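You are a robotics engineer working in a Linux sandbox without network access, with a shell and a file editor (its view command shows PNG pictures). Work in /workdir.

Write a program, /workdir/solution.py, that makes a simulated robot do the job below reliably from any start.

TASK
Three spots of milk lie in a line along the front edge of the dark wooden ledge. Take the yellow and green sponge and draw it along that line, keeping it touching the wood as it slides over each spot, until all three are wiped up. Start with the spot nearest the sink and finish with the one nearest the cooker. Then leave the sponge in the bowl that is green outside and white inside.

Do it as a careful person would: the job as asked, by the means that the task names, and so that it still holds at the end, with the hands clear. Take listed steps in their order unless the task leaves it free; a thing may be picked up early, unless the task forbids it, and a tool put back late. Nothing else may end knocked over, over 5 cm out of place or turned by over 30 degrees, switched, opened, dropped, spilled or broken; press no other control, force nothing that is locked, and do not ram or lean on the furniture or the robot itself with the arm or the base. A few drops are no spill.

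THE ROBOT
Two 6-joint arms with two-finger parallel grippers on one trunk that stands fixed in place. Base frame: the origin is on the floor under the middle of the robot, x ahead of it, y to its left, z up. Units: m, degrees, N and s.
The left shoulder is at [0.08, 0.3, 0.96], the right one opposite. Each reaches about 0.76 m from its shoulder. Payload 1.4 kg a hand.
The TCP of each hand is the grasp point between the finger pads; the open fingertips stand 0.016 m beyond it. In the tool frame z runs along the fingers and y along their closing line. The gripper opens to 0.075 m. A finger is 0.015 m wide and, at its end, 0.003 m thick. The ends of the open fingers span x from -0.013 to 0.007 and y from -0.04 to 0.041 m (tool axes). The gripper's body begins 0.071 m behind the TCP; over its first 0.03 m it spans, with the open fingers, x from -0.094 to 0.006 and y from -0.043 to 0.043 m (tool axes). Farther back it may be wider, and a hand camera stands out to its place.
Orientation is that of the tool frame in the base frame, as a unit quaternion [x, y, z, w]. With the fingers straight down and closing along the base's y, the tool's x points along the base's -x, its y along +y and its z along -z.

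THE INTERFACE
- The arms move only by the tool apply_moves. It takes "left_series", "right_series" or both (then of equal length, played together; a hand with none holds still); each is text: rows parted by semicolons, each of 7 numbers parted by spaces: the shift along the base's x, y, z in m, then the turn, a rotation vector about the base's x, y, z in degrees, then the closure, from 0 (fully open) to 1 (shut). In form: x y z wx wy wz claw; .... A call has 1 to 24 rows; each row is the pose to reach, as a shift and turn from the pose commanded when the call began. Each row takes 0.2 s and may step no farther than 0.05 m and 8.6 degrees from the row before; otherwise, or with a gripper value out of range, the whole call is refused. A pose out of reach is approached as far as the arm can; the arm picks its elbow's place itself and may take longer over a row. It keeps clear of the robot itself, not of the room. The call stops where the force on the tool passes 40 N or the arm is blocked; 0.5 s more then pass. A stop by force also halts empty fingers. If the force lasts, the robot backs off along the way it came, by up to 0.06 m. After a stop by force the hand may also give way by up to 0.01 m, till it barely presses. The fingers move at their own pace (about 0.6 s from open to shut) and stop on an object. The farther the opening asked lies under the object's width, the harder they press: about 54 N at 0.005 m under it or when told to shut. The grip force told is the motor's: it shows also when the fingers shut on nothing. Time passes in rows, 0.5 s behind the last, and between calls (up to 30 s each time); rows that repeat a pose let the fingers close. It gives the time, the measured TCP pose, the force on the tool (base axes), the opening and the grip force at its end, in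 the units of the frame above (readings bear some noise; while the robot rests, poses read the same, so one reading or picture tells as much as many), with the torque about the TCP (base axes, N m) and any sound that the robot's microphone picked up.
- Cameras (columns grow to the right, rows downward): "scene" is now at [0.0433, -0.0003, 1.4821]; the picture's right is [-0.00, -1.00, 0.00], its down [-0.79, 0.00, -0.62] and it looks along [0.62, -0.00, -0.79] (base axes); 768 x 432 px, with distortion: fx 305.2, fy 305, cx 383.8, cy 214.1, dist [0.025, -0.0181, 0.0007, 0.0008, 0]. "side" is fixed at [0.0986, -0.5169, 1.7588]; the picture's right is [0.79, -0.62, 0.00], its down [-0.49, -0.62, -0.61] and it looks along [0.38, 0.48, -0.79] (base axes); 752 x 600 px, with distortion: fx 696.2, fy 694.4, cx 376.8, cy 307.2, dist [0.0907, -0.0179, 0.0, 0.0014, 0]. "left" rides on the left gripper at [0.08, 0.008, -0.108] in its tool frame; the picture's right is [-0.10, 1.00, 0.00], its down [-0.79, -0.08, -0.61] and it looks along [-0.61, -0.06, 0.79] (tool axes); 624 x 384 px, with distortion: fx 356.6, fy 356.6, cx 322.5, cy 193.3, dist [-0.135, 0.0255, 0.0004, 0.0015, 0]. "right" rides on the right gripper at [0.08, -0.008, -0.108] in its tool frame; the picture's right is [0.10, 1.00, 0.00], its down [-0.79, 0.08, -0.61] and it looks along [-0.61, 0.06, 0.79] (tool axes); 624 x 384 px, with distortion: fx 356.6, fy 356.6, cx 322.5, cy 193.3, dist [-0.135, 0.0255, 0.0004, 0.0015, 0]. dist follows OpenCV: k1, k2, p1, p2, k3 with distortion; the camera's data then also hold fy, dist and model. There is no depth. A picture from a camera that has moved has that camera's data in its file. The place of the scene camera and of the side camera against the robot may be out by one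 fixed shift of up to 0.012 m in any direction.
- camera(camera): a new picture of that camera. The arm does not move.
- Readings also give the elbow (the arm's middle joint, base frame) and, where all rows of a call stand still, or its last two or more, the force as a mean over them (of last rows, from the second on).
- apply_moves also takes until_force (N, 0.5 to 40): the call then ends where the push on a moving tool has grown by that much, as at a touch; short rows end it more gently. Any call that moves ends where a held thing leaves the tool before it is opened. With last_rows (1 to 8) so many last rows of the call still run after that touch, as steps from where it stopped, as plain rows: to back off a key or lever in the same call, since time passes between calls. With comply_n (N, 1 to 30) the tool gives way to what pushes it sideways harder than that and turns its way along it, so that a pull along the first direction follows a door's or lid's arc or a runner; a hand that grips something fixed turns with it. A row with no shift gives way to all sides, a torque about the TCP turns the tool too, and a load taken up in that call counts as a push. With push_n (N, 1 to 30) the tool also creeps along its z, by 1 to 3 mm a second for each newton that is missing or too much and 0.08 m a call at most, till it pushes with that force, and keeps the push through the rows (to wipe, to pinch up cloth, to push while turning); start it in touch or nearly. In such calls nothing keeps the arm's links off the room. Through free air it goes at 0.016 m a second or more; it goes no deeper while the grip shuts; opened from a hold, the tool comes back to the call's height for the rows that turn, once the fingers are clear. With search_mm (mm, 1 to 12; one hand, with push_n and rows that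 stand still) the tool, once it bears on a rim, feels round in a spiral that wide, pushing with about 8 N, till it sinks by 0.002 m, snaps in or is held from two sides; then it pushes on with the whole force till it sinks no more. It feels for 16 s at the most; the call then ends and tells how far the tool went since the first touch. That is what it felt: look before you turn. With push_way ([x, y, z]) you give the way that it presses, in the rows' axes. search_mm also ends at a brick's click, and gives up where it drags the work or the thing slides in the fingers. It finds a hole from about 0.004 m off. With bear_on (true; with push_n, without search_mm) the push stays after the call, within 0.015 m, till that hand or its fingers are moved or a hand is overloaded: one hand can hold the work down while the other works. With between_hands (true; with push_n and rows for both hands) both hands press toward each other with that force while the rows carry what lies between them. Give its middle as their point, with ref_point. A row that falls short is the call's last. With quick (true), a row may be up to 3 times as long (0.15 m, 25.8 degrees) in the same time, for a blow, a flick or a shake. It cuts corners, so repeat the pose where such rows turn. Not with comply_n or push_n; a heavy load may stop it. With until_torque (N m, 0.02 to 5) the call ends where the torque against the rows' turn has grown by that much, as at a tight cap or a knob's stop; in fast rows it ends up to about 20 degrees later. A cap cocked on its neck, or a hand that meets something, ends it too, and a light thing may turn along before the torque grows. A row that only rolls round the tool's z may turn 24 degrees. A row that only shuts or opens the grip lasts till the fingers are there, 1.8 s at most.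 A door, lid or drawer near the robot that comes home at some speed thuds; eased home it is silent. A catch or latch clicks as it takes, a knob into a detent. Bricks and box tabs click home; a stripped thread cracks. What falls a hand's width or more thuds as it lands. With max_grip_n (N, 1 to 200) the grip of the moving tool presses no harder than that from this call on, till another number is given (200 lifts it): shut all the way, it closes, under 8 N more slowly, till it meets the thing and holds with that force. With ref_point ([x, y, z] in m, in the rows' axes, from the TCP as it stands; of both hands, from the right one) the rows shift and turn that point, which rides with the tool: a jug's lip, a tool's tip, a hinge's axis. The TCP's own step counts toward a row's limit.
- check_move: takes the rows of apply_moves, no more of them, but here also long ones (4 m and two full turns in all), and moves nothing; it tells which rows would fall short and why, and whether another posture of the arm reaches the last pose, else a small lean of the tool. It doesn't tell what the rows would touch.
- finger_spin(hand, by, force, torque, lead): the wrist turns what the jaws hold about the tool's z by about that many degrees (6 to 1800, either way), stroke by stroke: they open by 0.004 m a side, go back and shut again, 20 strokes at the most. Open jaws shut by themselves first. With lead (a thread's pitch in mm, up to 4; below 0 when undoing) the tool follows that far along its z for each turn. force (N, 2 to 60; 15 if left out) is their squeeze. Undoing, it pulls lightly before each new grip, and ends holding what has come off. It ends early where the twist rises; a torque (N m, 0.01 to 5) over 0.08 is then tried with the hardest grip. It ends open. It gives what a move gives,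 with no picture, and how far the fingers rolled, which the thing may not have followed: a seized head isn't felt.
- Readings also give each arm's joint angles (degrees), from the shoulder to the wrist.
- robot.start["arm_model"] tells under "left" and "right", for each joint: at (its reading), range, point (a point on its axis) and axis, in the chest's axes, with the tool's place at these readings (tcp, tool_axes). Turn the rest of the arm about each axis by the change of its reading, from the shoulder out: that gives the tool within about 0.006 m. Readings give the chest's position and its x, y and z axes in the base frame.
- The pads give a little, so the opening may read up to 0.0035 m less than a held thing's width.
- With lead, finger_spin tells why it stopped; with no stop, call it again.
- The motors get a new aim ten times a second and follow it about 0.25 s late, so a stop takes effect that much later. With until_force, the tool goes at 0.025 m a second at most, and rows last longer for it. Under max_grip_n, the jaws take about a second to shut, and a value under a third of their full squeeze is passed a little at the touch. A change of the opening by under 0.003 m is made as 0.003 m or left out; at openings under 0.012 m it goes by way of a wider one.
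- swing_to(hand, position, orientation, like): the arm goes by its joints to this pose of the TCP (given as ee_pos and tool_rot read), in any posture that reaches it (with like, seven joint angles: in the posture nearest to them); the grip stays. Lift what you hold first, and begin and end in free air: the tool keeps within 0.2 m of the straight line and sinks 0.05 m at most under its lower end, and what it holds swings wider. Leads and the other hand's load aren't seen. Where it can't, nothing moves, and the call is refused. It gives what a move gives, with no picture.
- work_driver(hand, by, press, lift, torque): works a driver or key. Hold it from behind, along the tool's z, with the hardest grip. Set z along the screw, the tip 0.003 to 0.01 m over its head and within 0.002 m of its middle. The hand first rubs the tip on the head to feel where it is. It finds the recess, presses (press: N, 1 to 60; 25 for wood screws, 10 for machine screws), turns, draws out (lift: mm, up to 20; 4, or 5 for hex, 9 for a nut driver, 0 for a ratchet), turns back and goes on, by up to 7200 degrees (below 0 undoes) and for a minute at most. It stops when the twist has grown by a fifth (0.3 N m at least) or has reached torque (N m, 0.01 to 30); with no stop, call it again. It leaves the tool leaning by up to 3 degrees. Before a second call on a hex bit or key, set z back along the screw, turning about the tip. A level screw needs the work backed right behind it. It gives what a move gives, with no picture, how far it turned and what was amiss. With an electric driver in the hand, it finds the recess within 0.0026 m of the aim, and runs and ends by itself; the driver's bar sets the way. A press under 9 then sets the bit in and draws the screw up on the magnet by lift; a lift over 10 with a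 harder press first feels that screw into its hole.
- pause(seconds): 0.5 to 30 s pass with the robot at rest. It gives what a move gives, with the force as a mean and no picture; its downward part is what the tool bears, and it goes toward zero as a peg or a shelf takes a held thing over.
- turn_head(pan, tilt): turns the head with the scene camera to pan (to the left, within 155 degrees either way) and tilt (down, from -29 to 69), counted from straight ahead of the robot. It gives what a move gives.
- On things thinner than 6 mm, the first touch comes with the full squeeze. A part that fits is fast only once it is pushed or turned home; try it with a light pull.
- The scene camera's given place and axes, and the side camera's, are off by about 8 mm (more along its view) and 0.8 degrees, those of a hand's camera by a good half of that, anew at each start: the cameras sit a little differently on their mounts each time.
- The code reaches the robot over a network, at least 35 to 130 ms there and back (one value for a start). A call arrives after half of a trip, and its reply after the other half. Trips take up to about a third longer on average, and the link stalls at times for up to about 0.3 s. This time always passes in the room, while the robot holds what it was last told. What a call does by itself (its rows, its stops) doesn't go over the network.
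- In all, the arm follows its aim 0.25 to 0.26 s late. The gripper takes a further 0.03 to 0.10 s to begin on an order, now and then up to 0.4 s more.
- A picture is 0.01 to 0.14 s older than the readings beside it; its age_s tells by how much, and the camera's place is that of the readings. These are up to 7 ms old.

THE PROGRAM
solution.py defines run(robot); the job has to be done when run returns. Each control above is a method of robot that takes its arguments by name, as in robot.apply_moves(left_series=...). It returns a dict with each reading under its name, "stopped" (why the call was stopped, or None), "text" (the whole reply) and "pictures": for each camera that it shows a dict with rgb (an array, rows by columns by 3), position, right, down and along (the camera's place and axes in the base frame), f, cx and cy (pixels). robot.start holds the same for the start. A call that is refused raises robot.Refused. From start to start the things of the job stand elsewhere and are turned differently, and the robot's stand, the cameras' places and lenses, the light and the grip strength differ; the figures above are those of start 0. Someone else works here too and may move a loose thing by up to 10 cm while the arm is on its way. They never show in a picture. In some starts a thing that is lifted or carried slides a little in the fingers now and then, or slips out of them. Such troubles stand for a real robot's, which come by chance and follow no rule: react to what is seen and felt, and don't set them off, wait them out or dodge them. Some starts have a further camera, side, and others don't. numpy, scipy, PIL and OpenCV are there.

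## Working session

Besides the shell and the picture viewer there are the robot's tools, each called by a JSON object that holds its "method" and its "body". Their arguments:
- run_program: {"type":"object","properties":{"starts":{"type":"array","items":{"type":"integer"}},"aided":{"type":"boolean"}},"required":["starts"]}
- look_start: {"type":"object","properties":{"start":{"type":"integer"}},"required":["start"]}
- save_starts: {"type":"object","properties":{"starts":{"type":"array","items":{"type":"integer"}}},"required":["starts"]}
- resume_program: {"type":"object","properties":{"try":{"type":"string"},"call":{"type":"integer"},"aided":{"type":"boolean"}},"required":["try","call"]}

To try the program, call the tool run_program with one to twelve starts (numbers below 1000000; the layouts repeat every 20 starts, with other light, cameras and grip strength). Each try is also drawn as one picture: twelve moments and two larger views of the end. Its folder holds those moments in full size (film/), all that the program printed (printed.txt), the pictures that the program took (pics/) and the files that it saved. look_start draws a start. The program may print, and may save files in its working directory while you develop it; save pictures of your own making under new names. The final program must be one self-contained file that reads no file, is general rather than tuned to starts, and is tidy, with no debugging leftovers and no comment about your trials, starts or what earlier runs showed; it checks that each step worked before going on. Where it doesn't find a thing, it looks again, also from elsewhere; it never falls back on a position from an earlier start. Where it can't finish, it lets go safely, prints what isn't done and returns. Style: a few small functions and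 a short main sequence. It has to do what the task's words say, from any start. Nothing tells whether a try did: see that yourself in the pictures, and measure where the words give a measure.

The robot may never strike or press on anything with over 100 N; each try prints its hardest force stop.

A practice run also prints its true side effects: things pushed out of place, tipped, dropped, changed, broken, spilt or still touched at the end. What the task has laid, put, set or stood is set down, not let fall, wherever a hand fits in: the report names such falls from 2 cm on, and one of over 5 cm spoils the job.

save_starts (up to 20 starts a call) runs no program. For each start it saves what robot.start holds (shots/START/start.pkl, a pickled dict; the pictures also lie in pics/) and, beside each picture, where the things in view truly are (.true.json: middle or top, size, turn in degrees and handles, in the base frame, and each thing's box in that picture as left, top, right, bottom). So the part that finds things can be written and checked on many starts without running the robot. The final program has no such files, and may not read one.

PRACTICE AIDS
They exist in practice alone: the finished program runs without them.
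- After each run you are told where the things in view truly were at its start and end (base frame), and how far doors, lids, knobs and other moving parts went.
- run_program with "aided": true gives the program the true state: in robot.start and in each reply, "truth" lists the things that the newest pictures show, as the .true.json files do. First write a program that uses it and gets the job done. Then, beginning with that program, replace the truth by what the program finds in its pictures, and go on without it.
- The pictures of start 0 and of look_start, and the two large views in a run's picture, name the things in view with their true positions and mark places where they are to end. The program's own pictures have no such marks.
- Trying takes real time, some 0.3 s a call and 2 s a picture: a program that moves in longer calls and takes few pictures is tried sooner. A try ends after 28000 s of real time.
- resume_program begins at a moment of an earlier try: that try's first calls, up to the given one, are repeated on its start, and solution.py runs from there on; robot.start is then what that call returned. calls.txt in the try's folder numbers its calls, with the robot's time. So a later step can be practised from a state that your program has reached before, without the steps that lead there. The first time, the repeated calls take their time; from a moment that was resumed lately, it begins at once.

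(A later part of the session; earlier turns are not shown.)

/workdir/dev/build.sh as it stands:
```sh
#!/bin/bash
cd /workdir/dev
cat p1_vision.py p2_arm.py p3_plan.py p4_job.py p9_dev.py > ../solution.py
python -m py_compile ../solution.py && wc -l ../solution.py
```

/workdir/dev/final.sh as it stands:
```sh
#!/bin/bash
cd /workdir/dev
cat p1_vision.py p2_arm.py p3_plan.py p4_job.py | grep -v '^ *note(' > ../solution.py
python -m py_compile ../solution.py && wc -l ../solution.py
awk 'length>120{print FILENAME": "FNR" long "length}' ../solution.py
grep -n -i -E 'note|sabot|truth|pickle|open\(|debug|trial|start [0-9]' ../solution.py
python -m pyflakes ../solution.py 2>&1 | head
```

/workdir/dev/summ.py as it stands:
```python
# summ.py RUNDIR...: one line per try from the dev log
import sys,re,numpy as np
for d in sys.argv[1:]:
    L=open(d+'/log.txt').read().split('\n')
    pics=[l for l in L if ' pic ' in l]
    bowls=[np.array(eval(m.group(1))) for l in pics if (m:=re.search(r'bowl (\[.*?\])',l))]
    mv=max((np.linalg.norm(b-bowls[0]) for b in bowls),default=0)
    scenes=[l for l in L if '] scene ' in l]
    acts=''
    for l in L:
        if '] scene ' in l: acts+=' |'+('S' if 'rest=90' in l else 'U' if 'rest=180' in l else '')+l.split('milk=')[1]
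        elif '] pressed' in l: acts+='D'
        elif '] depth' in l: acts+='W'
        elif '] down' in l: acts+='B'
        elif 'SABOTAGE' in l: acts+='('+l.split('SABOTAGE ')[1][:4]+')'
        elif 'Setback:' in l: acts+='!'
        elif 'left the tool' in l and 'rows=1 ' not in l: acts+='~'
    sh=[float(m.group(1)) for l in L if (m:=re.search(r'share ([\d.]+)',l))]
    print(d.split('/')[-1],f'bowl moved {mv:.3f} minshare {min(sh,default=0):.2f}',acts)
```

{"method": "run_program", "body": {"starts": [110,111,112,114,116,118,120,121,127,128], "aided": true}}

```text
start 110: the program ran to its end; ended at 132 s after 89 calls; force stops 0; side effects: none; picture: runs/027_start110/film.png
truly, at the start (base frame, m): sponge middle [0.495, -0.034, 0.926]; cereal bowl middle [0.668, -0.113, 0.944], turned -10.0 degrees
truly, at the end (base frame, m): sponge middle [0.673, -0.114, 0.951]; cereal bowl middle [0.667, -0.115, 0.944], turned -8.0 degrees
truly, parts that move: salt canister spout turns from 0 (shut) to 60 (open) degrees: -0 at the start, -0 to -0 on the way, -0 at the end; seasoning jar flip lid turns from 0 (shut) to 150 (open) degrees: -0 at the start, -0 to -0 on the way, -0 at the end

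start 111: the program ran to its end; ended at 204 s after 129 calls; force stops 0; side effects: none; picture: runs/027_start111/film.png
truly, at the start (base frame, m): sponge middle [0.539, -0.12, 0.926]; cereal bowl middle [0.548, -0.305, 0.944], turned 158.0 degrees; spinach leaf middle [0.746, 0.272, 0.918], turned -69.0 degrees; seasoning jar middle [0.693, 0.088, 0.973], turned -20.0 degrees
truly, at the end (base frame, m): sponge middle [0.547, -0.307, 0.95]; cereal bowl middle [0.548, -0.305, 0.944], turned 158.0 degrees
truly, parts that move: salt canister spout turns from 0 (shut) to 60 (open) degrees: -0 at the start, -0 to -0 on the way, -0 at the end; seasoning jar flip lid turns from 0 (shut) to 150 (open) degrees: -0 at the start, -0 to -0 on the way, -0 at the end
Setback: the sponge slipped out of the fingers

start 112: the program ran to its end; ended at 212 s after 138 calls; force stops 0; side effects: none; picture: runs/027_start112/film.png
truly, at the start (base frame, m): sponge middle [0.576, -0.088, 0.926]; cereal bowl middle [0.582, -0.279, 0.944], turned -4.0 degrees; seasoning jar middle [0.693, 0.138, 0.973], turned -20.0 degrees; spinach leaf middle [0.746, 0.322, 0.918], turned -69.0 degrees; seasoning jar flip lid middle [0.693, 0.138, 1.04], turned to -0.0 degrees (shut 0.0, open 150.0)
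truly, at the end (base frame, m): sponge middle [0.58, -0.28, 0.96]; cereal bowl middle [0.582, -0.279, 0.944], turned -4.0 degrees
truly, parts that move: seasoning jar flip lid turns from 0 (shut) to 150 (open) degrees: -0 at the start, -0 to -0 on the way, -0 at the end; salt canister spout turns from 0 (shut) to 60 (open) degrees: -0 at the start, -0 to -0 on the way, -0 at the end
Setback: the sponge does not lie where it was seen
Setback: the sponge is too far for this grip

start 114: the program ran to its end; ended at 130 s after 88 calls; force stops 0; side effects: none; picture: runs/027_start114/film.png
truly, at the start (base frame, m): sponge middle [0.476, -0.049, 0.926]; cereal bowl middle [0.52, -0.22, 0.944], turned -124.0 degrees; seasoning jar middle [0.693, 0.138, 0.973], turned -20.0 degrees; spinach leaf middle [0.746, 0.322, 0.918], turned -69.0 degrees; seasoning jar flip lid middle [0.693, 0.138, 1.04], turned to -0.0 degrees (shut 0.0, open 150.0)
truly, at the end (base frame, m): sponge middle [0.52, -0.221, 0.95]; cereal bowl middle [0.52, -0.22, 0.944], turned -124.0 degrees
truly, parts that move: seasoning jar flip lid turns from 0 (shut) to 150 (open) degrees: -0 at the start, -0 to -0 on the way, -0 at the end; salt canister spout turns from 0 (shut) to 60 (open) degrees: -0 at the start, -0 to -0 on the way, -0 at the end
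Setback: the sponge slipped out of the fingers

start 116: the program ran to its end; ended at 180 s after 125 calls; force stops 0; side effects: none; picture: runs/027_start116/film.png
truly, at the start (base frame, m): sponge middle [0.486, -0.133, 0.926]; cereal bowl middle [0.665, -0.276, 0.944], turned -81.0 degrees
truly, at the end (base frame, m): sponge middle [0.668, -0.279, 0.951]; cereal bowl middle [0.665, -0.276, 0.944], turned -81.0 degrees
truly, parts that move: salt canister spout turns from 0 (shut) to 60 (open) degrees: -0 at the start, -0 to -0 on the way, -0 at the end; seasoning jar flip lid turns from 0 (shut) to 150 (open) degrees: -0 at the start, -0 to -0 on the way, -0 at the end

start 118: the program ran to its end; ended at 155 s after 99 calls; force stops 0; side effects: none; picture: runs/027_start118/film.png
truly, at the start (base frame, m): sponge middle [0.51, -0.151, 0.926]; cereal bowl middle [0.678, -0.261, 0.944], turned 82.0 degrees
truly, at the end (base frame, m): sponge middle [0.685, -0.262, 0.952]; cereal bowl middle [0.678, -0.261, 0.944], turned 82.0 degrees
truly, parts that move: salt canister spout turns from 0 (shut) to 60 (open) degrees: -0 at the start, -0 to -0 on the way, -0 at the end; seasoning jar flip lid turns from 0 (shut) to 150 (open) degrees: -0 at the start, -0 to -0 on the way, -0 at the end

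start 120: the program ran to its end; ended at 207 s after 130 calls; force stops 0; side effects: none; picture: runs/027_start120/film.png
truly, at the start (base frame, m): sponge middle [0.447, -0.117, 0.926]; cereal bowl middle [0.54, -0.319, 0.944], turned 118.0 degrees; spinach leaf middle [0.746, 0.272, 0.918], turned -69.0 degrees; seasoning jar middle [0.693, 0.088, 0.973], turned -20.0 degrees
truly, at the end (base frame, m): sponge middle [0.541, -0.319, 0.961]; cereal bowl middle [0.54, -0.319, 0.944], turned 118.0 degrees
truly, parts that move: salt canister spout turns from 0 (shut) to 60 (open) degrees: -0 at the start, -0 to -0 on the way, -0 at the end; seasoning jar flip lid turns from 0 (shut) to 150 (open) degrees: -0 at the start, -0 to -0 on the way, -0 at the end
Setback: the fingers did not get the sponge

start 121: the program ran to its end; ended at 224 s after 146 calls; force stops 0; side effects: none; picture: runs/027_start121/film.png
truly, at the start (base frame, m): sponge middle [0.559, -0.03, 0.926]; cereal bowl middle [0.51, -0.236, 0.944], turned -1.0 degrees; seasoning jar middle [0.693, 0.188, 0.973], turned -20.0 degrees; seasoning jar flip lid middle [0.693, 0.188, 1.04], turned to -0.0 degrees (shut 0.0, open 150.0)
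truly, at the end (base frame, m): sponge middle [0.514, -0.24, 0.951]; cereal bowl middle [0.51, -0.236, 0.944], turned -1.0 degrees; spinach leaf middle [0.722, -0.467, 0.979], turned 10.0 degrees
truly, parts that move: seasoning jar flip lid turns from 0 (shut) to 150 (open) degrees: -0 at the start, -0 to -0 on the way, -0 at the end; salt canister spout turns from 0 (shut) to 60 (open) degrees: -0 at the start, -0 to -0 on the way, -0 at the end
Setback: the sponge is too far for this grip
Setback: stopped in row 1 (left hand): the held thing left the tool; the commanded pose is now the measured one

start 127: the program ran to its end; ended at 184 s after 119 calls; force stops 0; side effects: none; picture: runs/027_start127/film.png
truly, at the start (base frame, m): sponge middle [0.579, 0.012, 0.926]; cereal bowl middle [0.572, -0.18, 0.944], turned -32.0 degrees; seasoning jar middle [0.693, 0.188, 0.973], turned -20.0 degrees; seasoning jar flip lid middle [0.693, 0.188, 1.04], turned to -0.0 degrees (shut 0.0, open 150.0); spinach leaf middle [0.746, 0.372, 0.918], turned -69.0 degrees
truly, at the end (base frame, m): sponge middle [0.571, -0.18, 0.95]; cereal bowl middle [0.572, -0.18, 0.944], turned -32.0 degrees
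truly, parts that move: seasoning jar flip lid turns from 0 (shut) to 150 (open) degrees: -0 at the start, -0 to -0 on the way, -0 at the end; salt canister spout turns from 0 (shut) to 60 (open) degrees: -0 at the start, -0 to -0 on the way, -0 at the end

start 128: the program ran to its end; ended at 178 s after 116 calls; force stops 0; side effects: none; picture: runs/027_start128/film.png
truly, at the start (base frame, m): sponge middle [0.517, -0.097, 0.926]; cereal bowl middle [0.65, -0.242, 0.944], turned 71.0 degrees
truly, at the end (base frame, m): sponge middle [0.652, -0.243, 0.951]; cereal bowl middle [0.65, -0.242, 0.944], turned 71.0 degrees
truly, parts that move: salt canister spout turns from 0 (shut) to 60 (open) degrees: -0 at the start, -0 to -0 on the way, -0 at the end; seasoning jar flip lid turns from 0 (shut) to 150 (open) degrees: -0 at the start, -0 to -0 on the way, -0 at the end
```

```bash
cd /workdir/dev; ./final.sh; grep -c SABOTAGE ../solution.py; python summ.py ../runs/027*; grep -n -B14 -A4 "Setback: stopped in row" ../runs/027_start121/log.txt | sed -e 's/  */ /g' | cut -c1-175
```

```text
980 ../solution.py
python3.13: No module named pyflakes
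0
027_start110 bowl moved 0.002 minshare 0.94 (plan) |3(roll)W |0B |0
027_start111 bowl moved 0.000 minshare 0.97 (plan) |3D |3W |0(slip)! |0B |0
027_start112 bowl moved 0.000 minshare 0.26 (plan) |3(roll)! |S3! |S3 |S3W |S0B |0
027_start114 bowl moved 0.000 minshare 0.96 (plan) |3W(slip)! |0B |0
027_start116 bowl moved 0.000 minshare 0.89 (plan) |3(roll) |3W |0B |0
027_start118 bowl moved 0.000 minshare 0.96 (plan) |3D |3(roll)W |0B |0
027_start120 bowl moved 0.000 minshare 0.58 (plan) |3(roll)! |S3 |S3W |S0B |0
027_start121 bowl moved 0.000 minshare 0.96 (plan) |3! |3D |3(roll)! |3W |0B |0
027_start127 bowl moved 0.000 minshare 0.97 (plan) |3D |3(roll)W |0B |0
027_start128 bowl moved 0.000 minshare 0.94 (plan) |3 |3W(slip) |0B |0
73- #51 pic 12 left sponge [0.49, -0.043, 0.926] yaw -53 top 0.942 bowl [0.51, -0.236, 0.944]
74-[ 84.4] sight offset [ 8.7 -0.1 -7.9] twist [-2.5 -2.6 -2.1] share 1.000 left pose=[ 0.4721 -0.0248 0.9657] ang=[-57.9 34. -0. ] lag=[0.2 0.4 1.5] F=[2.7, -0.8, 1.1] w=0.07
75- #52 pic 13 scene sponge [0.49, -0.043, 0.926] yaw -53 top 0.942 bowl [0.51, -0.236, 0.944]
76- #53 l rows=6 t=86.7 p=[0.4926, -0.0389, 0.9297] ang=[-55.7 30.2 -1. ] F=[-6.7, 5.4, -2.4] w=0.0749 gf=0.0 
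77-[ 86.7] entered left pose=[ 0.4839 -0.0388 0.9376] ang=[-57.8 33.7 -0.1] lag=[-1.5 4.5 3.4] F=[-6.7, 5.4, -2.4] w=0.0749 gf=0.0
78- #54 l rows=2 t=87.7 p=[0.4925, -0.0389, 0.9299] ang=[-55.7 30.2 -1. ] F=[-4.6, 4.9, -0.7] w=0.0749 gf=0.0 
79- #55 l rows=3 t=88.9 p=[0.4957, -0.044, 0.9284] ang=[-55.7 30.7 -0.8] F=[-3.9, 3.6, -1.5] w=0.0749 gf=0.0 
80- #56 l rows=3 t=90.1 p=[0.4964, -0.0453, 0.9262] ang=[-55.7 31. -0.8] F=[2.1, -0.6, 2.1] w=0.0749 gf=0.1 
81- #57 l rows=3 t=91.3 p=[0.4958, -0.0456, 0.9251] ang=[-55.8 31.2 -0.7] F=[2.1, -1.1, 1.2] w=0.0749 gf=0.1 
82- #58 l rows=1 t=93.0 p=[0.4977, -0.0458, 0.9267] ang=[-55.7 31.8 -0.6] F=[0.0, 0.8, 1.5] w=0.0351 gf=10.3 stopped in row 1 (left hand): the held thing left the tool; the co
83- #59 l rows=1 t=94.1 p=[0.4975, -0.0463, 0.9269] ang=[-55.7 31.8 -0.6] F=[0.0, 0.2, 0.6] w=0.0351 gf=10.3 stopped in row 1 (left hand): the held thing left the tool; the co
84- #60 l rows=1 t=94.8 p=[0.4966, -0.0466, 0.9267] ang=[-55.7 31.7 -0.5] F=[1.6, -1.0, 1.9] w=0.0348 gf=9.3 stopped in row 1 (left hand): the held thing left the tool; the co
85- #61 l rows=1 t=95.6 p=[0.4965, -0.0463, 0.9266] ang=[-55.7 31.7 -0.5] F=[0.5, -0.5, 1.0] w=0.0354 gf=10.3 stopped in row 1 (left hand): the held thing left the tool; the c
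86- #62 l rows=1 t=96.7 p=[0.4973, -0.0463, 0.9279] ang=[-55.6 31.9 -0.4] F=[0.7, -0.9, 1.1] w=0.0346 gf=10.5 stopped in row 1 (left hand): the held thing left the tool; the c
87:[ 96.7] Setback: stopped in row 1 (left hand): the held thing left the tool; the commanded pose is now the measured one
88- #63 l rows=1 t=97.9 p=[0.4974, -0.0463, 0.9278] ang=[-55.6 31.9 -0.4] F=[3.9, -3.1, 2.2] w=0.0746 gf=0.2 
89- #64 l rows=8 t=100.1 p=[0.4675, -0.0173, 0.9898] ang=[-55.3 31.8 -0.2] F=[5.6, -4.4, 1.8] w=0.0746 gf=0.0 
90- #65 l rows=21 t=104.9 p=[0.2564, 0.4776, 1.0107] ang=[32.1 18.6 3.5] F=[-3.1, -4.0, -4.8] w=0.0746 gf=0.0 
91- #67 pic 14 scene sponge [0.49, -0.045, 0.926] yaw -54 top 0.942 bowl [0.51, -0.236, 0.944]
```

```bash
cd /workdir; cp solution.py dev/old/final_b.py; diff dev/old/final_a.py solution.py | grep '^>' | cut -c3-; python - <<'EOF'
import ast,re
src=open('/workdir/solution.py').read();t=ast.parse(src)
names=[n.name for n in ast.walk(t) if isinstance(n,(ast.FunctionDef,ast.ClassDef))]+[x.id for n in t.body if isinstance(n,ast.Assign) for g in n.targets for x in ast.walk(g) if isinstance(x,ast.Name)]
print('unused:',[n for n in names if len(re.findall(r'\b'+n+r'\b',src))<2])
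EOF
```

```text
def stacked(poses):
    return Pose(*map(np.array, zip(*poses)))


    """The middle of the bowl's rim, a circle with white within and a green wall under its near side, or None."""
    def ring(image, radius):
        return view.sample(image, centres[:, None] + ways * radius)

    green = view.colours()[0].astype(np.float32)
    inner, outer = BOWL_RADIUS - 0.004, BOWL_RADIUS + 0.004
        rim = (np.clip(2 * (ring(light, inner) - ring(light, outer)), 0, 1) * ring(white, inner)).mean(1)
        eye = view.pose.p - centres
        facing = eye @ ways.T / np.linalg.norm(eye, axis=1, keepdims=True)
        outline = BOWL_RADIUS / np.sqrt(1 - facing[..., None] ** 2)
        band = ring(green, (BOWL_RADIUS + outline) / 2) * (1 - ring(green, outline + 0.006))
        wall = np.average(band, 1, facing > 0.45 * facing.max(1, keepdims=True))
        score = (rim + wall) * (np.minimum(rim, wall) > 0.2)
    return centre if score[best] > 0.82 else None
    def glide(self, corners, step):
        """Plays the way through these readings' poses, slower where the elbow swings far and at the end."""
        poses = [self.aim] + through([self.aim] + corners, step)
        counts = np.ceil(np.abs(np.diff(self.joints(stacked(poses))[0][:, 1])) / (330 * step))
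        counts[-1] += 2
        self.play([pose for a, b, count in zip(poses, poses[1:], counts) for pose in between(a, b, step, count)])

        self.glide([self.as_read(goal) for goal in goals], step)
        goal, gain, miss = self.as_read(goal), 0.85, np.zeros(3)
            earlier, miss = miss, goal.p - self.reading.p
            if miss @ earlier < 0:               # it overshot, as it does near full stretch
                gain /= 2
            self.glide([moved(self.aim, gain * miss)], 0.006)
            poses = stacked(through([start] + way, 0.015))
        if share < 0.5 or np.linalg.norm(rotvec(twist)) > 14 or np.linalg.norm(offset) > 0.055:
def between(a, b, step, least=1):
    count = math.ceil(max(1, least, np.linalg.norm(b.p - a.p) / step, np.abs(last - first).sum() / 7))
    over, down = bowl + UP * (0.022 + 0.0007 * pitch), bowl - UP * (0.04 - 0.0004 * pitch)
    return hand_at(grips, over, yaw, pitch), hand_at(grips, down, yaw, pitch)
    planned = arm.room(stacked([ready, grasp]), bowl).min()
    if arm.room(stacked([ready, grasp]), bowl).min() < min(planned - 0.004, 0.008):
        raise Setback("the sponge is too far for this grip")
        clear = moved(drawn_back(arm.pose, 0.02), UP * 0.017)
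def hover(arm, pose):
    """Holds the sponge at this pose, set right to the left or right by the head camera; returns its last view."""
    for _ in range(3):
        arm.settle(pose)
        view, sponge = head_view(arm.robot), held_sponge(arm.pose, arm.held)
        shift, side = track_sponge(view, sponge), np.cross(UP, sponge.p - view.pose.p)
        miss = 0 if shift is None or not arm.firm else shift @ side / side[1]
        arm.offset = arm.offset - [0, miss, 0]
        if abs(miss) < 0.006:
            break
    return view


        before, bowl = bowl, find_bowl(hover(arm, over))
            arm.move(moved(over, bowl - before), moved(down, bowl - before), step=0.008)
unused: ['run']
```

{"method": "run_program", "body": {"starts": [1020,1021,1022,1023,1024,1025,1026,1027,1028,1029]}}

```text
start 1020: the program ran to its end; ended at 256 s after 160 calls; force stops 0; side effects: none; picture: runs/028_start1020/film.png
truly, at the start (base frame, m): sponge middle [0.447, -0.117, 0.926]; cereal bowl middle [0.54, -0.319, 0.944], turned 118.0 degrees; spinach leaf middle [0.746, 0.272, 0.918], turned -69.0 degrees; seasoning jar middle [0.693, 0.088, 0.973], turned -20.0 degrees
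truly, at the end (base frame, m): sponge middle [0.54, -0.321, 0.95]; cereal bowl middle [0.54, -0.319, 0.944], turned 118.0 degrees
truly, parts that move: salt canister spout turns from 0 (shut) to 60 (open) degrees: -0 at the start, -0 to -0 on the way, -0 at the end; seasoning jar flip lid turns from 0 (shut) to 150 (open) degrees: -0 at the start, -0 to -0 on the way, -0 at the end
Setback: stopped in row 2 (left hand): the held thing left the tool; the commanded pose is now the measured one

start 1021: the program ran to its end; ended at 184 s after 112 calls; force stops 0; side effects: none; picture: runs/028_start1021/film.png
truly, at the start (base frame, m): sponge middle [0.559, -0.03, 0.926]; cereal bowl middle [0.51, -0.236, 0.944], turned -1.0 degrees; seasoning jar middle [0.693, 0.188, 0.973], turned -20.0 degrees; seasoning jar flip lid middle [0.693, 0.188, 1.04], turned to -0.0 degrees (shut 0.0, open 150.0)
truly, at the end (base frame, m): sponge middle [0.512, -0.238, 0.95]; cereal bowl middle [0.51, -0.236, 0.944], turned -1.0 degrees; spinach leaf middle [0.722, -0.467, 0.979], turned 10.0 degrees; spinach leaf middle [0.729, -0.48, 0.98], turned -169.0 degrees
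truly, parts that move: seasoning jar flip lid turns from 0 (shut) to 150 (open) degrees: -0 at the start, -0 to -0 on the way, -0 at the end; salt canister spout turns from 0 (shut) to 60 (open) degrees: -0 at the start, -0 to -0 on the way, -0 at the end
Setback: the sponge is too far for this grip
Setback: the sponge is too far for this grip

start 1022: the program ran to its end; ended at 148 s after 98 calls; force stops 0; side effects: none; picture: runs/028_start1022/film.png
truly, at the start (base frame, m): sponge middle [0.441, -0.038, 0.926]; cereal bowl middle [0.497, -0.203, 0.944], turned 104.0 degrees; seasoning jar middle [0.693, 0.188, 0.973], turned -20.0 degrees; seasoning jar flip lid middle [0.693, 0.188, 1.04], turned to -0.0 degrees (shut 0.0, open 150.0); spinach leaf middle [0.746, 0.372, 0.918], turned -69.0 degrees
truly, at the end (base frame, m): sponge middle [0.497, -0.206, 0.951]; cereal bowl middle [0.497, -0.203, 0.944], turned 104.0 degrees; spinach leaf middle [0.722, -0.467, 0.979], turned 10.0 degrees
truly, parts that move: seasoning jar flip lid turns from 0 (shut) to 150 (open) degrees: -0 at the start, -0 to -0 on the way, -0 at the end; salt canister spout turns from 0 (shut) to 60 (open) degrees: -0 at the start, -0 to -0 on the way, -0 at the end
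Setback: the sponge is too far for this grip

start 1023: the program ran to its end; ended at 140 s after 91 calls; force stops 0; side effects: none; picture: runs/028_start1023/film.png
truly, at the start (base frame, m): sponge middle [0.533, 0.037, 0.926]; cereal bowl middle [0.456, -0.15, 0.944], turned 68.0 degrees; spinach leaf middle [0.672, -0.467, 0.979], turned 10.0 degrees; spinach leaf middle [0.679, -0.48, 0.98], turned -169.0 degrees; spinach leaf middle [0.689, -0.44, 0.971], turned -47.0 degrees; spinach leaf middle [0.693, -0.429, 0.977], turned -42.0 degrees; spinach leaf middle [0.68, -0.512, 0.974], turned -140.0 degrees; spinach leaf middle [0.718, -0.415, 0.975], turned 104.0 degrees; spinach leaf middle [0.704, -0.54, 0.972], turned -126.0 degrees; frying pan middle [0.674, -0.497, 0.979], turned -78.0 degrees; spinach leaf middle [0.729, -0.464, 0.971], turned -22.0 degrees; spinach leaf middle [0.712, -0.536, 0.973], turned -133.0 degrees; spinach leaf middle [0.736, -0.497, 0.982], turned 121.0 degrees; spinach leaf middle [0.736, -0.482, 0.98], turned -57.0 degrees; spinach leaf middle [0.735, -0.5, 0.987], turned 29.0 degrees; spinach leaf middle [0.757, -0.403, 0.973], turned 84.0 degrees
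truly, at the end (base frame, m): sponge middle [0.536, -0.194, 0.951]; cereal bowl middle [0.533, -0.193, 0.944], turned 66.0 degrees; spinach leaf middle [0.672, -0.467, 0.979], turned 10.0 degrees; spinach leaf middle [0.679, -0.48, 0.98], turned -169.0 degrees; spinach leaf middle [0.689, -0.44, 0.971], turned -47.0 degrees; spinach leaf middle [0.68, -0.512, 0.974], turned -140.0 degrees; spinach leaf middle [0.693, -0.429, 0.977], turned -42.0 degrees; spinach leaf middle [0.718, -0.415, 0.975], turned 104.0 degrees; spinach leaf middle [0.704, -0.54, 0.972], turned -126.0 degrees
truly, parts that move: seasoning jar flip lid turns from 0 (shut) to 150 (open) degrees: -0 at the start, -0 to -0 on the way, -0 at the end; salt canister spout turns from 0 (shut) to 60 (open) degrees: -0 at the start, -0 to -0 on the way, -0 at the end; egg carton lid turns from 0 (shut) to 165 (open) degrees: 6.9 at the start, 6.9 to 6.9 on the way, 6.9 at the end

start 1024: the program ran to its end; ended at 165 s after 104 calls; force stops 0; side effects: none; picture: runs/028_start1024/film.png
truly, at the start (base frame, m): sponge middle [0.631, -0.108, 0.926]; cereal bowl middle [0.619, -0.294, 0.944], turned 89.0 degrees
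truly, at the end (base frame, m): sponge middle [0.621, -0.296, 0.951]; cereal bowl middle [0.619, -0.294, 0.944], turned 89.0 degrees
truly, parts that move: salt canister spout turns from 0 (shut) to 60 (open) degrees: -0 at the start, -0 to -0 on the way, -0 at the end; seasoning jar flip lid turns from 0 (shut) to 150 (open) degrees: -0 at the start, -0 to -0 on the way, -0 at the end; egg carton lid turns from 0 (shut) to 165 (open) degrees: 6.9 at the start, 6.9 to 6.9 on the way, 6.9 at the end

start 1025: the program ran to its end; ended at 128 s after 81 calls; force stops 0; side effects: none; picture: runs/028_start1025/film.png
truly, at the start (base frame, m): sponge middle [0.503, -0.057, 0.926]; cereal bowl middle [0.52, -0.212, 0.944], turned 11.0 degrees; seasoning jar middle [0.693, 0.138, 0.973], turned -20.0 degrees; spinach leaf middle [0.746, 0.322, 0.918], turned -69.0 degrees; seasoning jar flip lid middle [0.693, 0.138, 1.04], turned to -0.0 degrees (shut 0.0, open 150.0)
truly, at the end (base frame, m): sponge middle [0.522, -0.216, 0.951]; cereal bowl middle [0.52, -0.212, 0.944], turned 11.0 degrees
truly, parts that move: seasoning jar flip lid turns from 0 (shut) to 150 (open) degrees: -0 at the start, -0 to -0 on the way, -0 at the end; salt canister spout turns from 0 (shut) to 60 (open) degrees: -0 at the start, -0 to -0 on the way, -0 at the end

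start 1026: the program ran to its end; ended at 169 s after 108 calls; force stops 0; side effects: none; picture: runs/028_start1026/film.png
truly, at the start (base frame, m): sponge middle [0.5, -0.06, 0.926]; cereal bowl middle [0.462, -0.235, 0.944], turned 171.0 degrees; spinach leaf middle [0.722, -0.517, 0.979], turned 10.0 degrees; spinach leaf middle [0.729, -0.53, 0.98], turned -169.0 degrees; spinach leaf middle [0.739, -0.49, 0.971], turned -47.0 degrees; spinach leaf middle [0.736, -0.51, 0.968], turned -41.0 degrees; spinach leaf middle [0.743, -0.479, 0.977], turned -42.0 degrees; spinach leaf middle [0.73, -0.562, 0.974], turned -140.0 degrees; spinach leaf middle [0.767, -0.458, 0.973], turned 107.0 degrees; spinach leaf middle [0.768, -0.465, 0.975], turned 104.0 degrees; spinach leaf middle [0.754, -0.59, 0.972], turned -126.0 degrees; spinach leaf middle [0.779, -0.514, 0.971], turned -22.0 degrees; frying pan middle [0.724, -0.547, 0.979], turned -78.0 degrees; seasoning jar middle [0.693, 0.138, 0.973], turned -20.0 degrees; spinach leaf middle [0.762, -0.586, 0.973], turned -133.0 degrees; spinach leaf middle [0.786, -0.532, 0.98], turned -57.0 degrees
truly, at the end (base frame, m): sponge middle [0.532, -0.23, 0.951]; cereal bowl middle [0.533, -0.227, 0.944], turned 170.0 degrees
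truly, parts that move: salt canister spout turns from 0 (shut) to 60 (open) degrees: -0 at the start, -0 to -0 on the way, -0 at the end; seasoning jar flip lid turns from 0 (shut) to 150 (open) degrees: -0 at the start, -0 to -0 on the way, -0 at the end

start 1027: the program ran to its end; ended at 158 s after 99 calls; force stops 0; side effects: none; picture: runs/028_start1027/film.png
truly, at the start (base frame, m): sponge middle [0.579, 0.012, 0.926]; cereal bowl middle [0.572, -0.18, 0.944], turned -32.0 degrees; seasoning jar middle [0.693, 0.188, 0.973], turned -20.0 degrees; seasoning jar flip lid middle [0.693, 0.188, 1.04], turned to -0.0 degrees (shut 0.0, open 150.0); spinach leaf middle [0.746, 0.372, 0.918], turned -69.0 degrees
truly, at the end (base frame, m): sponge middle [0.573, -0.18, 0.96]; cereal bowl middle [0.572, -0.18, 0.944], turned -32.0 degrees
truly, parts that move: seasoning jar flip lid turns from 0 (shut) to 150 (open) degrees: -0 at the start, -0 to -0 on the way, -0 at the end; salt canister spout turns from 0 (shut) to 60 (open) degrees: -0 at the start, -0 to -0 on the way, -0 at the end

start 1028: the program ran to its end; ended at 185 s after 117 calls; force stops 0; side effects: none; picture: runs/028_start1028/film.png
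truly, at the start (base frame, m): sponge middle [0.517, -0.097, 0.926]; cereal bowl middle [0.65, -0.242, 0.944], turned 71.0 degrees
truly, at the end (base frame, m): sponge middle [0.654, -0.245, 0.951]; cereal bowl middle [0.651, -0.243, 0.944], turned 69.0 degrees
truly, parts that move: salt canister spout turns from 0 (shut) to 60 (open) degrees: -0 at the start, -0 to -0 on the way, -0 at the end; seasoning jar flip lid turns from 0 (shut) to 150 (open) degrees: -0 at the start, -0 to -0 on the way, -0 at the end
Setback: the sponge is too far for this grip

start 1029: the program ran to its end; ended at 131 s after 87 calls; force stops 0; side effects: none; picture: runs/028_start1029/film.png
truly, at the start (base frame, m): sponge middle [0.473, -0.028, 0.926]; cereal bowl middle [0.516, -0.178, 0.944], turned -88.0 degrees; seasoning jar middle [0.693, 0.188, 0.973], turned -20.0 degrees; seasoning jar flip lid middle [0.693, 0.188, 1.04], turned to -0.0 degrees (shut 0.0, open 150.0); spinach leaf middle [0.746, 0.372, 0.918], turned -69.0 degrees
truly, at the end (base frame, m): sponge middle [0.516, -0.18, 0.95]; cereal bowl middle [0.516, -0.178, 0.944], turned -88.0 degrees
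truly, parts that move: seasoning jar flip lid turns from 0 (shut) to 150 (open) degrees: -0 at the start, -0 to -0 on the way, -0 at the end; salt canister spout turns from 0 (shut) to 60 (open) degrees: -0 at the start, -0 to -0 on the way, -0 at the end
```

```bash
cd /workdir/dev; cat t35.py; python t35.py ../runs/028*; cat ../runs/028_start1020/printed.txt; ls ../runs/028_start1020/pics | grep scene.png | tr '\n' ' '
```

```text
# one row a try: first look, three moments of the stroke, last look
import sys,glob,cv2,numpy as np,itertools
rows=[]
for d in sys.argv[1:]:
    P=sorted(glob.glob(d+'/pics/*.png'))[1:];P=[p for p in P if '/000_' not in p]
    S=[p for p in P if 'scene' in p];run=max((list(g) for k,g in itertools.groupby(P,lambda p:'scene' in p) if k),key=len)
    ims=[cv2.imread(p)[95:245,215:645] for p in (S[0],run[3],run[4],run[5],S[-1])]
    ims=[cv2.resize(np.clip(i*(95/i.mean()),0,255).astype(np.uint8),(330,115),interpolation=cv2.INTER_AREA) for i in ims]
    cv2.putText(ims[0],d.split('start')[-1],(3,108),0,.5,(0,255,255),1);rows.append(np.hstack(ims))
cv2.imwrite('v.png',np.vstack(rows))
Setback: stopped in row 2 (left hand): the held thing left the tool; the commanded pose is now the measured one
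000_scene.png 008_scene.png 015_scene.png 041_scene.png 052_scene.png 068_scene.png 074_scene.png 097_scene.png 104_scene.png 119_scene.png 124_scene.png 127_scene.png 130_scene.png 133_scene.png 136_scene.png 140_scene.png 151_scene.png 163_scene.png 178_scene.png 184_scene.png 
```

View /workdir/dev/v.png

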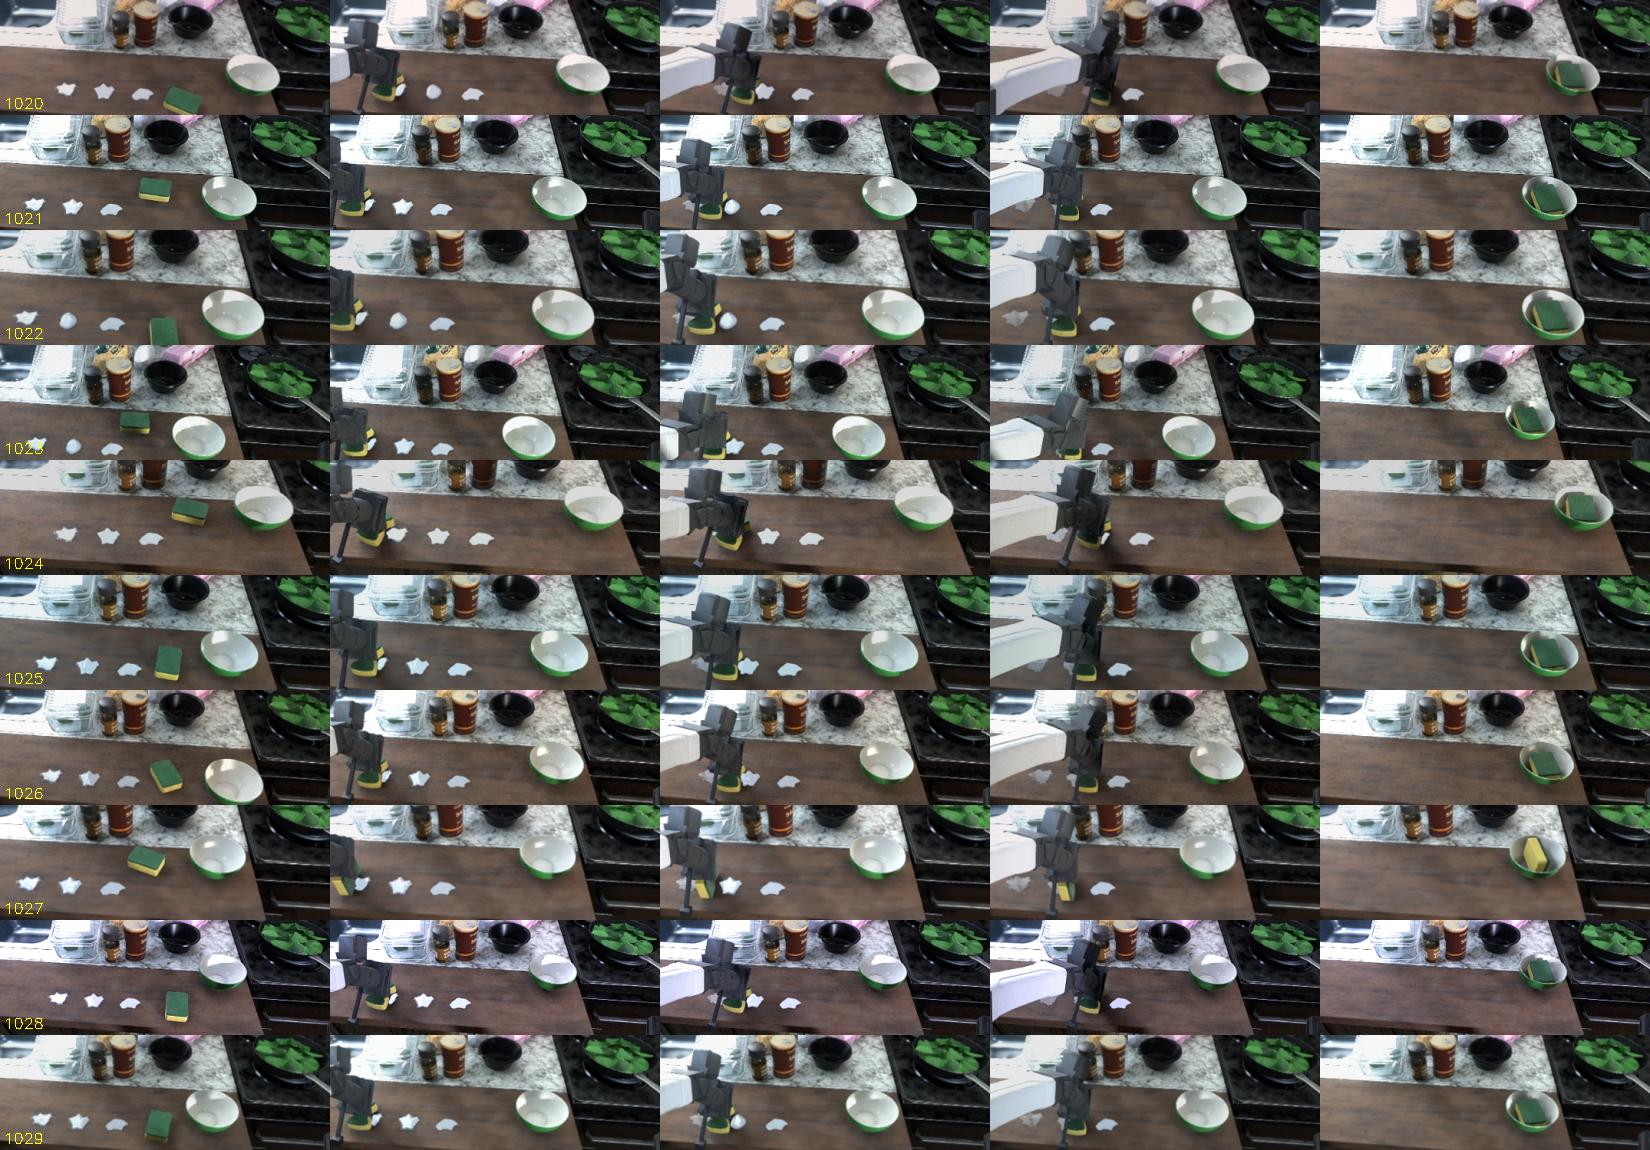

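```bash
cd /workdir/dev; python - <<'EOF'
import glob,cv2,numpy as np
rows=[]
for s,pick in ((1027,slice(0,6)),(1020,slice(1,7)),(1023,slice(-6,None)),(1026,slice(0,6))):
    P=[p for p in sorted(glob.glob(f'../runs/028_start{s}/pics/*scene.png')) if '/000_' not in p][pick]
    ims=[]
    for p in P:
        i=cv2.imread(p)[70:290,320:620];i=cv2.resize(np.clip(i*(95/i.mean()),0,255).astype(np.uint8),(276,202),interpolation=cv2.INTER_AREA)
        cv2.putText(i,f'{s} {p[-13:-10]}',(3,195),0,.5,(0,255,255),1);ims.append(i)
    rows.append(np.hstack(ims))
cv2.imwrite('v.png',np.vstack(rows))
EOF
ls ../runs/028_start1027/pics | grep png | head -16 | tr '\n' ' '; ls ../runs/028_start1027/film; sed -n 1,30p ../runs/028_start1027/calls.txt | tr '\n' ';'
```

```text
000_left.png 000_right.png 000_scene.png 000_side.png 008_scene.png 011_left.png 015_left.png 016_scene.png 029_scene.png 033_left.png 038_left.png 039_scene.png 053_scene.png 060_scene.png 063_scene.png 066_scene.png 00_0s.png
01_12s.png
02_31s.png
03_49s.png
04_61s.png
05_74s.png
06_83s.png
07_96s.png
08_107s.png
09_129s.png
10_147s.png
11_158s.png
1 3.1 s apply_moves;2 6.0 s apply_moves;3 8.2 s apply_moves;4 10.6 s apply_moves;5 11.8 s turn_head;6 11.8 s camera;7 18.4 s apply_moves;8 18.5 s camera;9 20.4 s apply_moves;10 21.7 s apply_moves;11 22.9 s apply_moves;12 22.9 s camera;13 23.3 s camera;14 24.4 s apply_moves;15 25.9 s apply_moves;16 30.9 s apply_moves;17 32.6 s apply_moves;18 34.0 s apply_moves;19 35.0 s apply_moves;20 37.1 s apply_moves;21 41.5 s apply_moves;22 42.6 s turn_head;23 42.6 s camera;24 49.2 s apply_moves;25 50.3 s apply_moves;26 50.4 s camera;27 52.6 s apply_moves;28 53.8 s apply_moves;29 54.9 s apply_moves;30 55.0 s camera;
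```

View /workdir/dev/v.png

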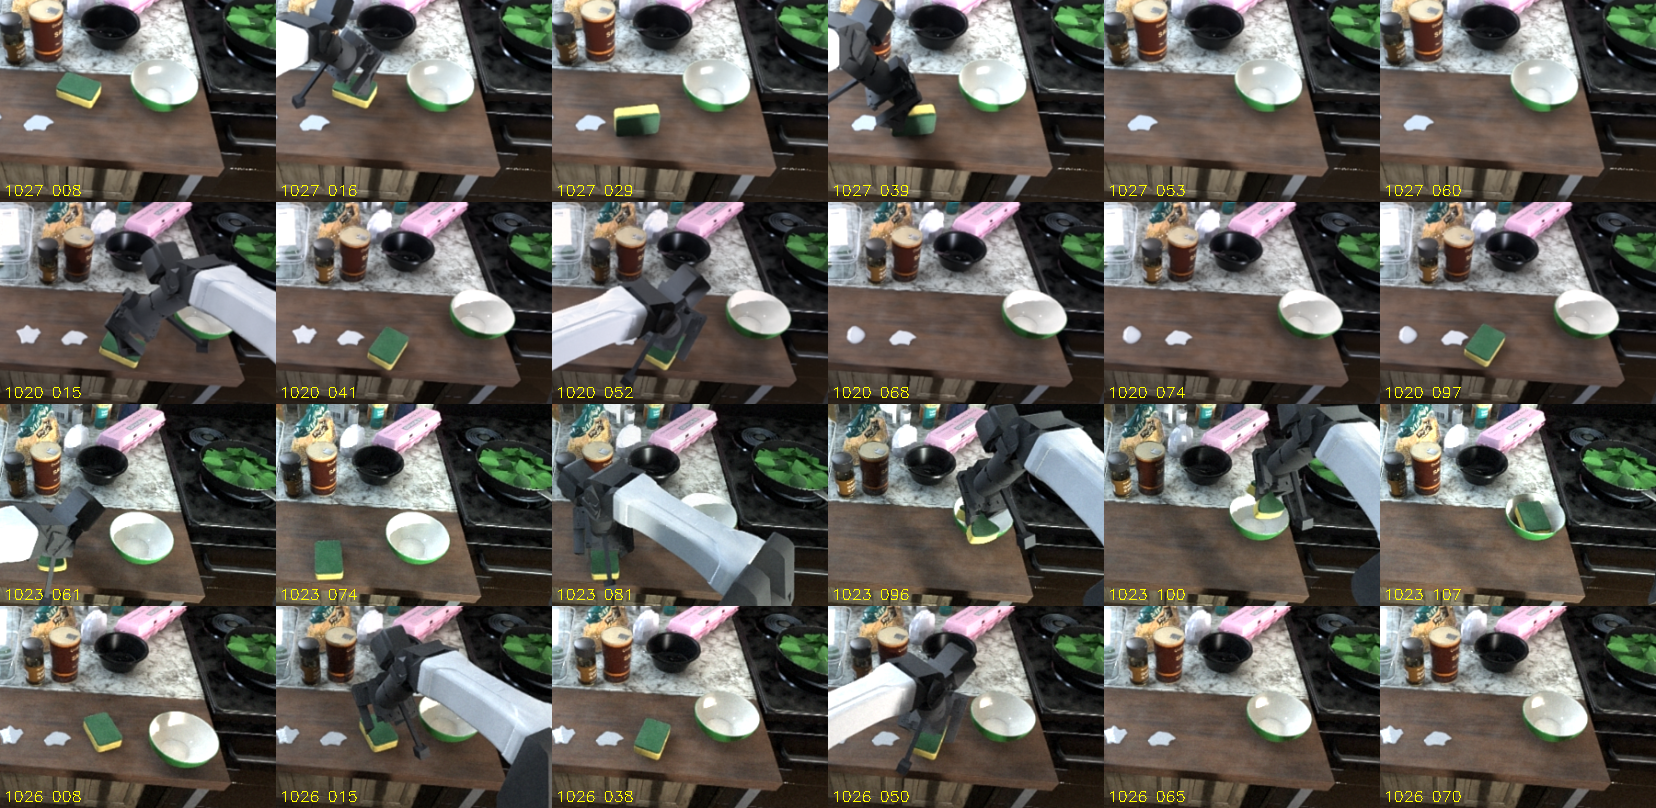

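```bash
cd /workdir/dev; for f in ../runs/01[567]*/log.txt ../runs/02[0-7]*/log.txt; do grep -H "left the tool" $f | grep -v Setback | sed -E 's/.*runs\/([^\/]*)\/log.txt: *(#[0-9]+ . rows=[0-9]+).* (w=[0-9.]+ gf=[0-9.]+) stopped in (row [0-9]+).*/\1 \2 \3 \4/' ; done | awk '{k=$1; n[k]++; if($4!="rows=1"||n[k]>1) print}' | head -50; echo; cat ../runs/0{15,16,17,20,23,25,26,27}*/log.txt | grep -c "rows=1 .*left the tool"; sed -n 58,75p ../runs/028_start1020/calls.txt | tr '\n' ';'
```

```text
015_start19 #71 r rows=1 w=0.0329 gf=11.7 row 1
015_start67 #92 r rows=1 w=0.033 gf=11.3 row 1
015_start71 #85 r rows=1 w=0.0345 gf=10.7 row 1
016_start18 #87 r rows=1 w=0.0338 gf=10.3 row 1
016_start18 #89 r rows=1 w=0.0347 gf=9.5 row 1
017_start71 #54 l rows=5 w=0.0345 gf=10.1 row 5
017_start76 #107 r rows=1 w=0.0349 gf=10.1 row 1
017_start81 #76 l rows=2 w=0.0318 gf=4.1 row 2
017_start86 #59 l rows=1 w=0.0349 gf=9.3 row 1
017_start86 #128 r rows=1 w=0.033 gf=12.1 row 1
023_start1016 #41 l rows=1 w=0.0325 gf=10.5 row 1
023_start56 #40 l rows=3 w=0.0338 gf=10.0 row 2
023_start56 #95 r rows=1 w=0.034 gf=11.0 row 1
023_start69 #40 l rows=7 w=0.0337 gf=11.1 row 4
023_start69 #81 r rows=1 w=0.032 gf=12.9 row 1
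023_start78 #84 r rows=3 w=0.0346 gf=9.4 row 1
025_start1016 #41 l rows=1 w=0.0325 gf=10.4 row 1
025_start56 #17 r rows=3 w=0.0345 gf=9.4 row 3
025_start56 #48 l rows=1 w=0.0343 gf=9.9 row 1
025_start56 #103 r rows=1 w=0.0347 gf=9.8 row 1
026_start91 #92 r rows=1 w=0.0346 gf=10.6 row 1
026_start92 #95 r rows=1 w=0.034 gf=10.3 row 1
026_start93 #87 r rows=3 w=0.0348 gf=10.0 row 2
026_start95 #18 r rows=3 w=0.0344 gf=9.4 row 3
026_start95 #46 l rows=1 w=0.0333 gf=11.7 row 1
026_start95 #47 l rows=1 w=0.034 gf=10.6 row 1
026_start98 #125 r rows=1 w=0.0324 gf=11.1 row 1
027_start111 #93 r rows=1 w=0.0346 gf=10.7 row 1
027_start121 #59 l rows=1 w=0.0351 gf=10.3 row 1
027_start121 #60 l rows=1 w=0.0348 gf=9.3 row 1
027_start121 #61 l rows=1 w=0.0354 gf=10.3 row 1
027_start121 #62 l rows=1 w=0.0346 gf=10.5 row 1
027_start121 #77 l rows=1 w=0.0328 gf=11.1 row 1
027_start121 #129 r rows=1 w=0.0338 gf=10.3 row 1
027_start127 #106 r rows=1 w=0.0345 gf=10.7 row 1

62
58 93.7 s apply_moves;59 94.7 s apply_moves;60 94.8 s camera;61 96.9 s apply_moves;62 97.5 s apply_moves;63 99.6 s apply_moves;64 101.7 s apply_moves;65 102.4 s apply_moves;66 106.5 s apply_moves;67 108.1 s apply_moves;68 109.3 s apply_moves;69 110.8 s apply_moves;70 113.2 s apply_moves;71 115.2 s apply_moves;72 116.4 s apply_moves;73 118.5 s apply_moves;74 119.7 s apply_moves;75 120.9 s apply_moves;
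```

```bash
cd /workdir; cat > solution.py <<'EOF'
def run(robot):
    way = -1
    for claw in (0.56, 0.56, 0.62, 0.62, 0.56, 0.56, 0.68, 0.68, 0.50, 0.50):
        out = []
        for _ in range(3):
            rows = "; ".join(f"0 {way * 0.006 * k:.4f} 0 0 0 0 {claw}" for k in range(1, 6))
            r = robot.apply_moves(left_series=rows)
            out.append(f"{'STOP ' + r['stopped'][11:16] if r['stopped'] else 'ok'} w={r['left_gripper_width']} gf={r['left_gripper_force']} z={r['left_ee_pos'][2]}")
        way = -way
        print(claw, " | ".join(out))
EOF
```

```text
(no output)
```

{"method": "resume_program", "body": {"try": "028_start1020", "call": 62}}

```text
start 1020: the program ran to its end; ended at 147 s after 30 calls; force stops 0; side effects: sponge is still touched; picture: runs/029_start1020/film.png
truly, at the start (base frame, m): sponge middle [0.447, -0.117, 0.926]; cereal bowl middle [0.54, -0.319, 0.944], turned 118.0 degrees; spinach leaf middle [0.746, 0.272, 0.918], turned -69.0 degrees; seasoning jar middle [0.693, 0.088, 0.973], turned -20.0 degrees
truly, at the end (base frame, m): sponge middle [0.493, 0.331, 0.928]; cereal bowl middle [0.54, -0.319, 0.944], turned 118.0 degrees; spinach leaf middle [0.746, 0.272, 0.918], turned -69.0 degrees; seasoning jar middle [0.693, 0.088, 0.973], turned -20.0 degrees; seasoning jar flip lid middle [0.693, 0.088, 1.04], turned to -0.0 degrees (shut 0.0, open 150.0); clear salad tub middle [0.817, 0.24, 0.952], turned 5.0 degrees; spinach leaf middle [0.813, 0.21, 0.918], turned 0.0 degrees; salad tub lid middle [0.825, 0.248, 0.999], turned 11.0 degrees; salt canister middle [0.73, 0.005, 0.979], turned -24.0 degrees; spinach leaf middle [0.898, 0.262, 0.919], turned 70.0 degrees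; salt canister spout middle [0.722, -0.014, 1.047], turned to -0.0 degrees (shut 0.0, open 60.0)
truly, parts that move: salt canister spout turns from 0 (shut) to 60 (open) degrees: -0 at the start, -0 to -0 on the way, -0 at the end; seasoning jar flip lid turns from 0 (shut) to 150 (open) degrees: -0 at the start, -0 to -0 on the way, -0 at the end
0.56 ok w=0.0344 gf=10.5 z=0.9417 | ok w=0.0344 gf=10.4 z=0.9418 | ok w=0.0344 gf=10.6 z=0.9412
0.56 ok w=0.0344 gf=10.5 z=0.9425 | ok w=0.0344 gf=10.2 z=0.9427 | ok w=0.0344 gf=10.1 z=0.9424
0.62 STOP row 3 w=0.0273 gf=15.0 z=0.9429 | ok w=0.0273 gf=14.9 z=0.9437 | ok w=0.0273 gf=15.4 z=0.9439
0.62 ok w=0.0273 gf=14.4 z=0.9447 | ok w=0.0273 gf=14.5 z=0.9446 | ok w=0.0273 gf=15.3 z=0.9457
0.56 ok w=0.0335 gf=10.8 z=0.9446 | ok w=0.0335 gf=10.3 z=0.9437 | ok w=0.0335 gf=10.6 z=0.9432
0.56 ok w=0.0335 gf=10.9 z=0.9439 | ok w=0.0335 gf=10.9 z=0.9442 | ok w=0.0335 gf=9.6 z=0.9446
0.68 ok w=0.0257 gf=16.6 z=0.9452 | ok w=0.0257 gf=16.2 z=0.9453 | ok w=0.0257 gf=16.3 z=0.9446
0.68 ok w=0.0257 gf=16.0 z=0.9449 | ok w=0.0257 gf=16.3 z=0.9454 | ok w=0.0257 gf=15.7 z=0.9459
0.5 ok w=0.0375 gf=8.5 z=0.9435 | ok w=0.0375 gf=8.7 z=0.9429 | ok w=0.0375 gf=9.0 z=0.9427
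0.5 ok w=0.0375 gf=8.6 z=0.9431 | ok w=0.0375 gf=9.1 z=0.9435 | ok w=0.0375 gf=8.3 z=0.9434
```

```bash
cd /workdir; cp solution.py dev/x_grip.py; cp dev/old/final_b.py solution.py
```

```text
(no output)
```

```bash
cd /workdir/dev; ./build.sh; sed -n 48,66p ../runs/028_start1020/calls.txt | tr '\n' ';'
```

```text
1125 ../solution.py
48 77.5 s apply_moves;49 78.6 s apply_moves;50 80.2 s apply_moves;51 81.6 s apply_moves;52 83.9 s apply_moves;53 88.1 s apply_moves;54 89.6 s apply_moves;55 89.7 s camera;56 91.6 s apply_moves;57 92.6 s apply_moves;58 93.7 s apply_moves;59 94.7 s apply_moves;60 94.8 s camera;61 96.9 s apply_moves;62 97.5 s apply_moves;63 99.6 s apply_moves;64 101.7 s apply_moves;65 102.4 s apply_moves;66 106.5 s apply_moves;
```

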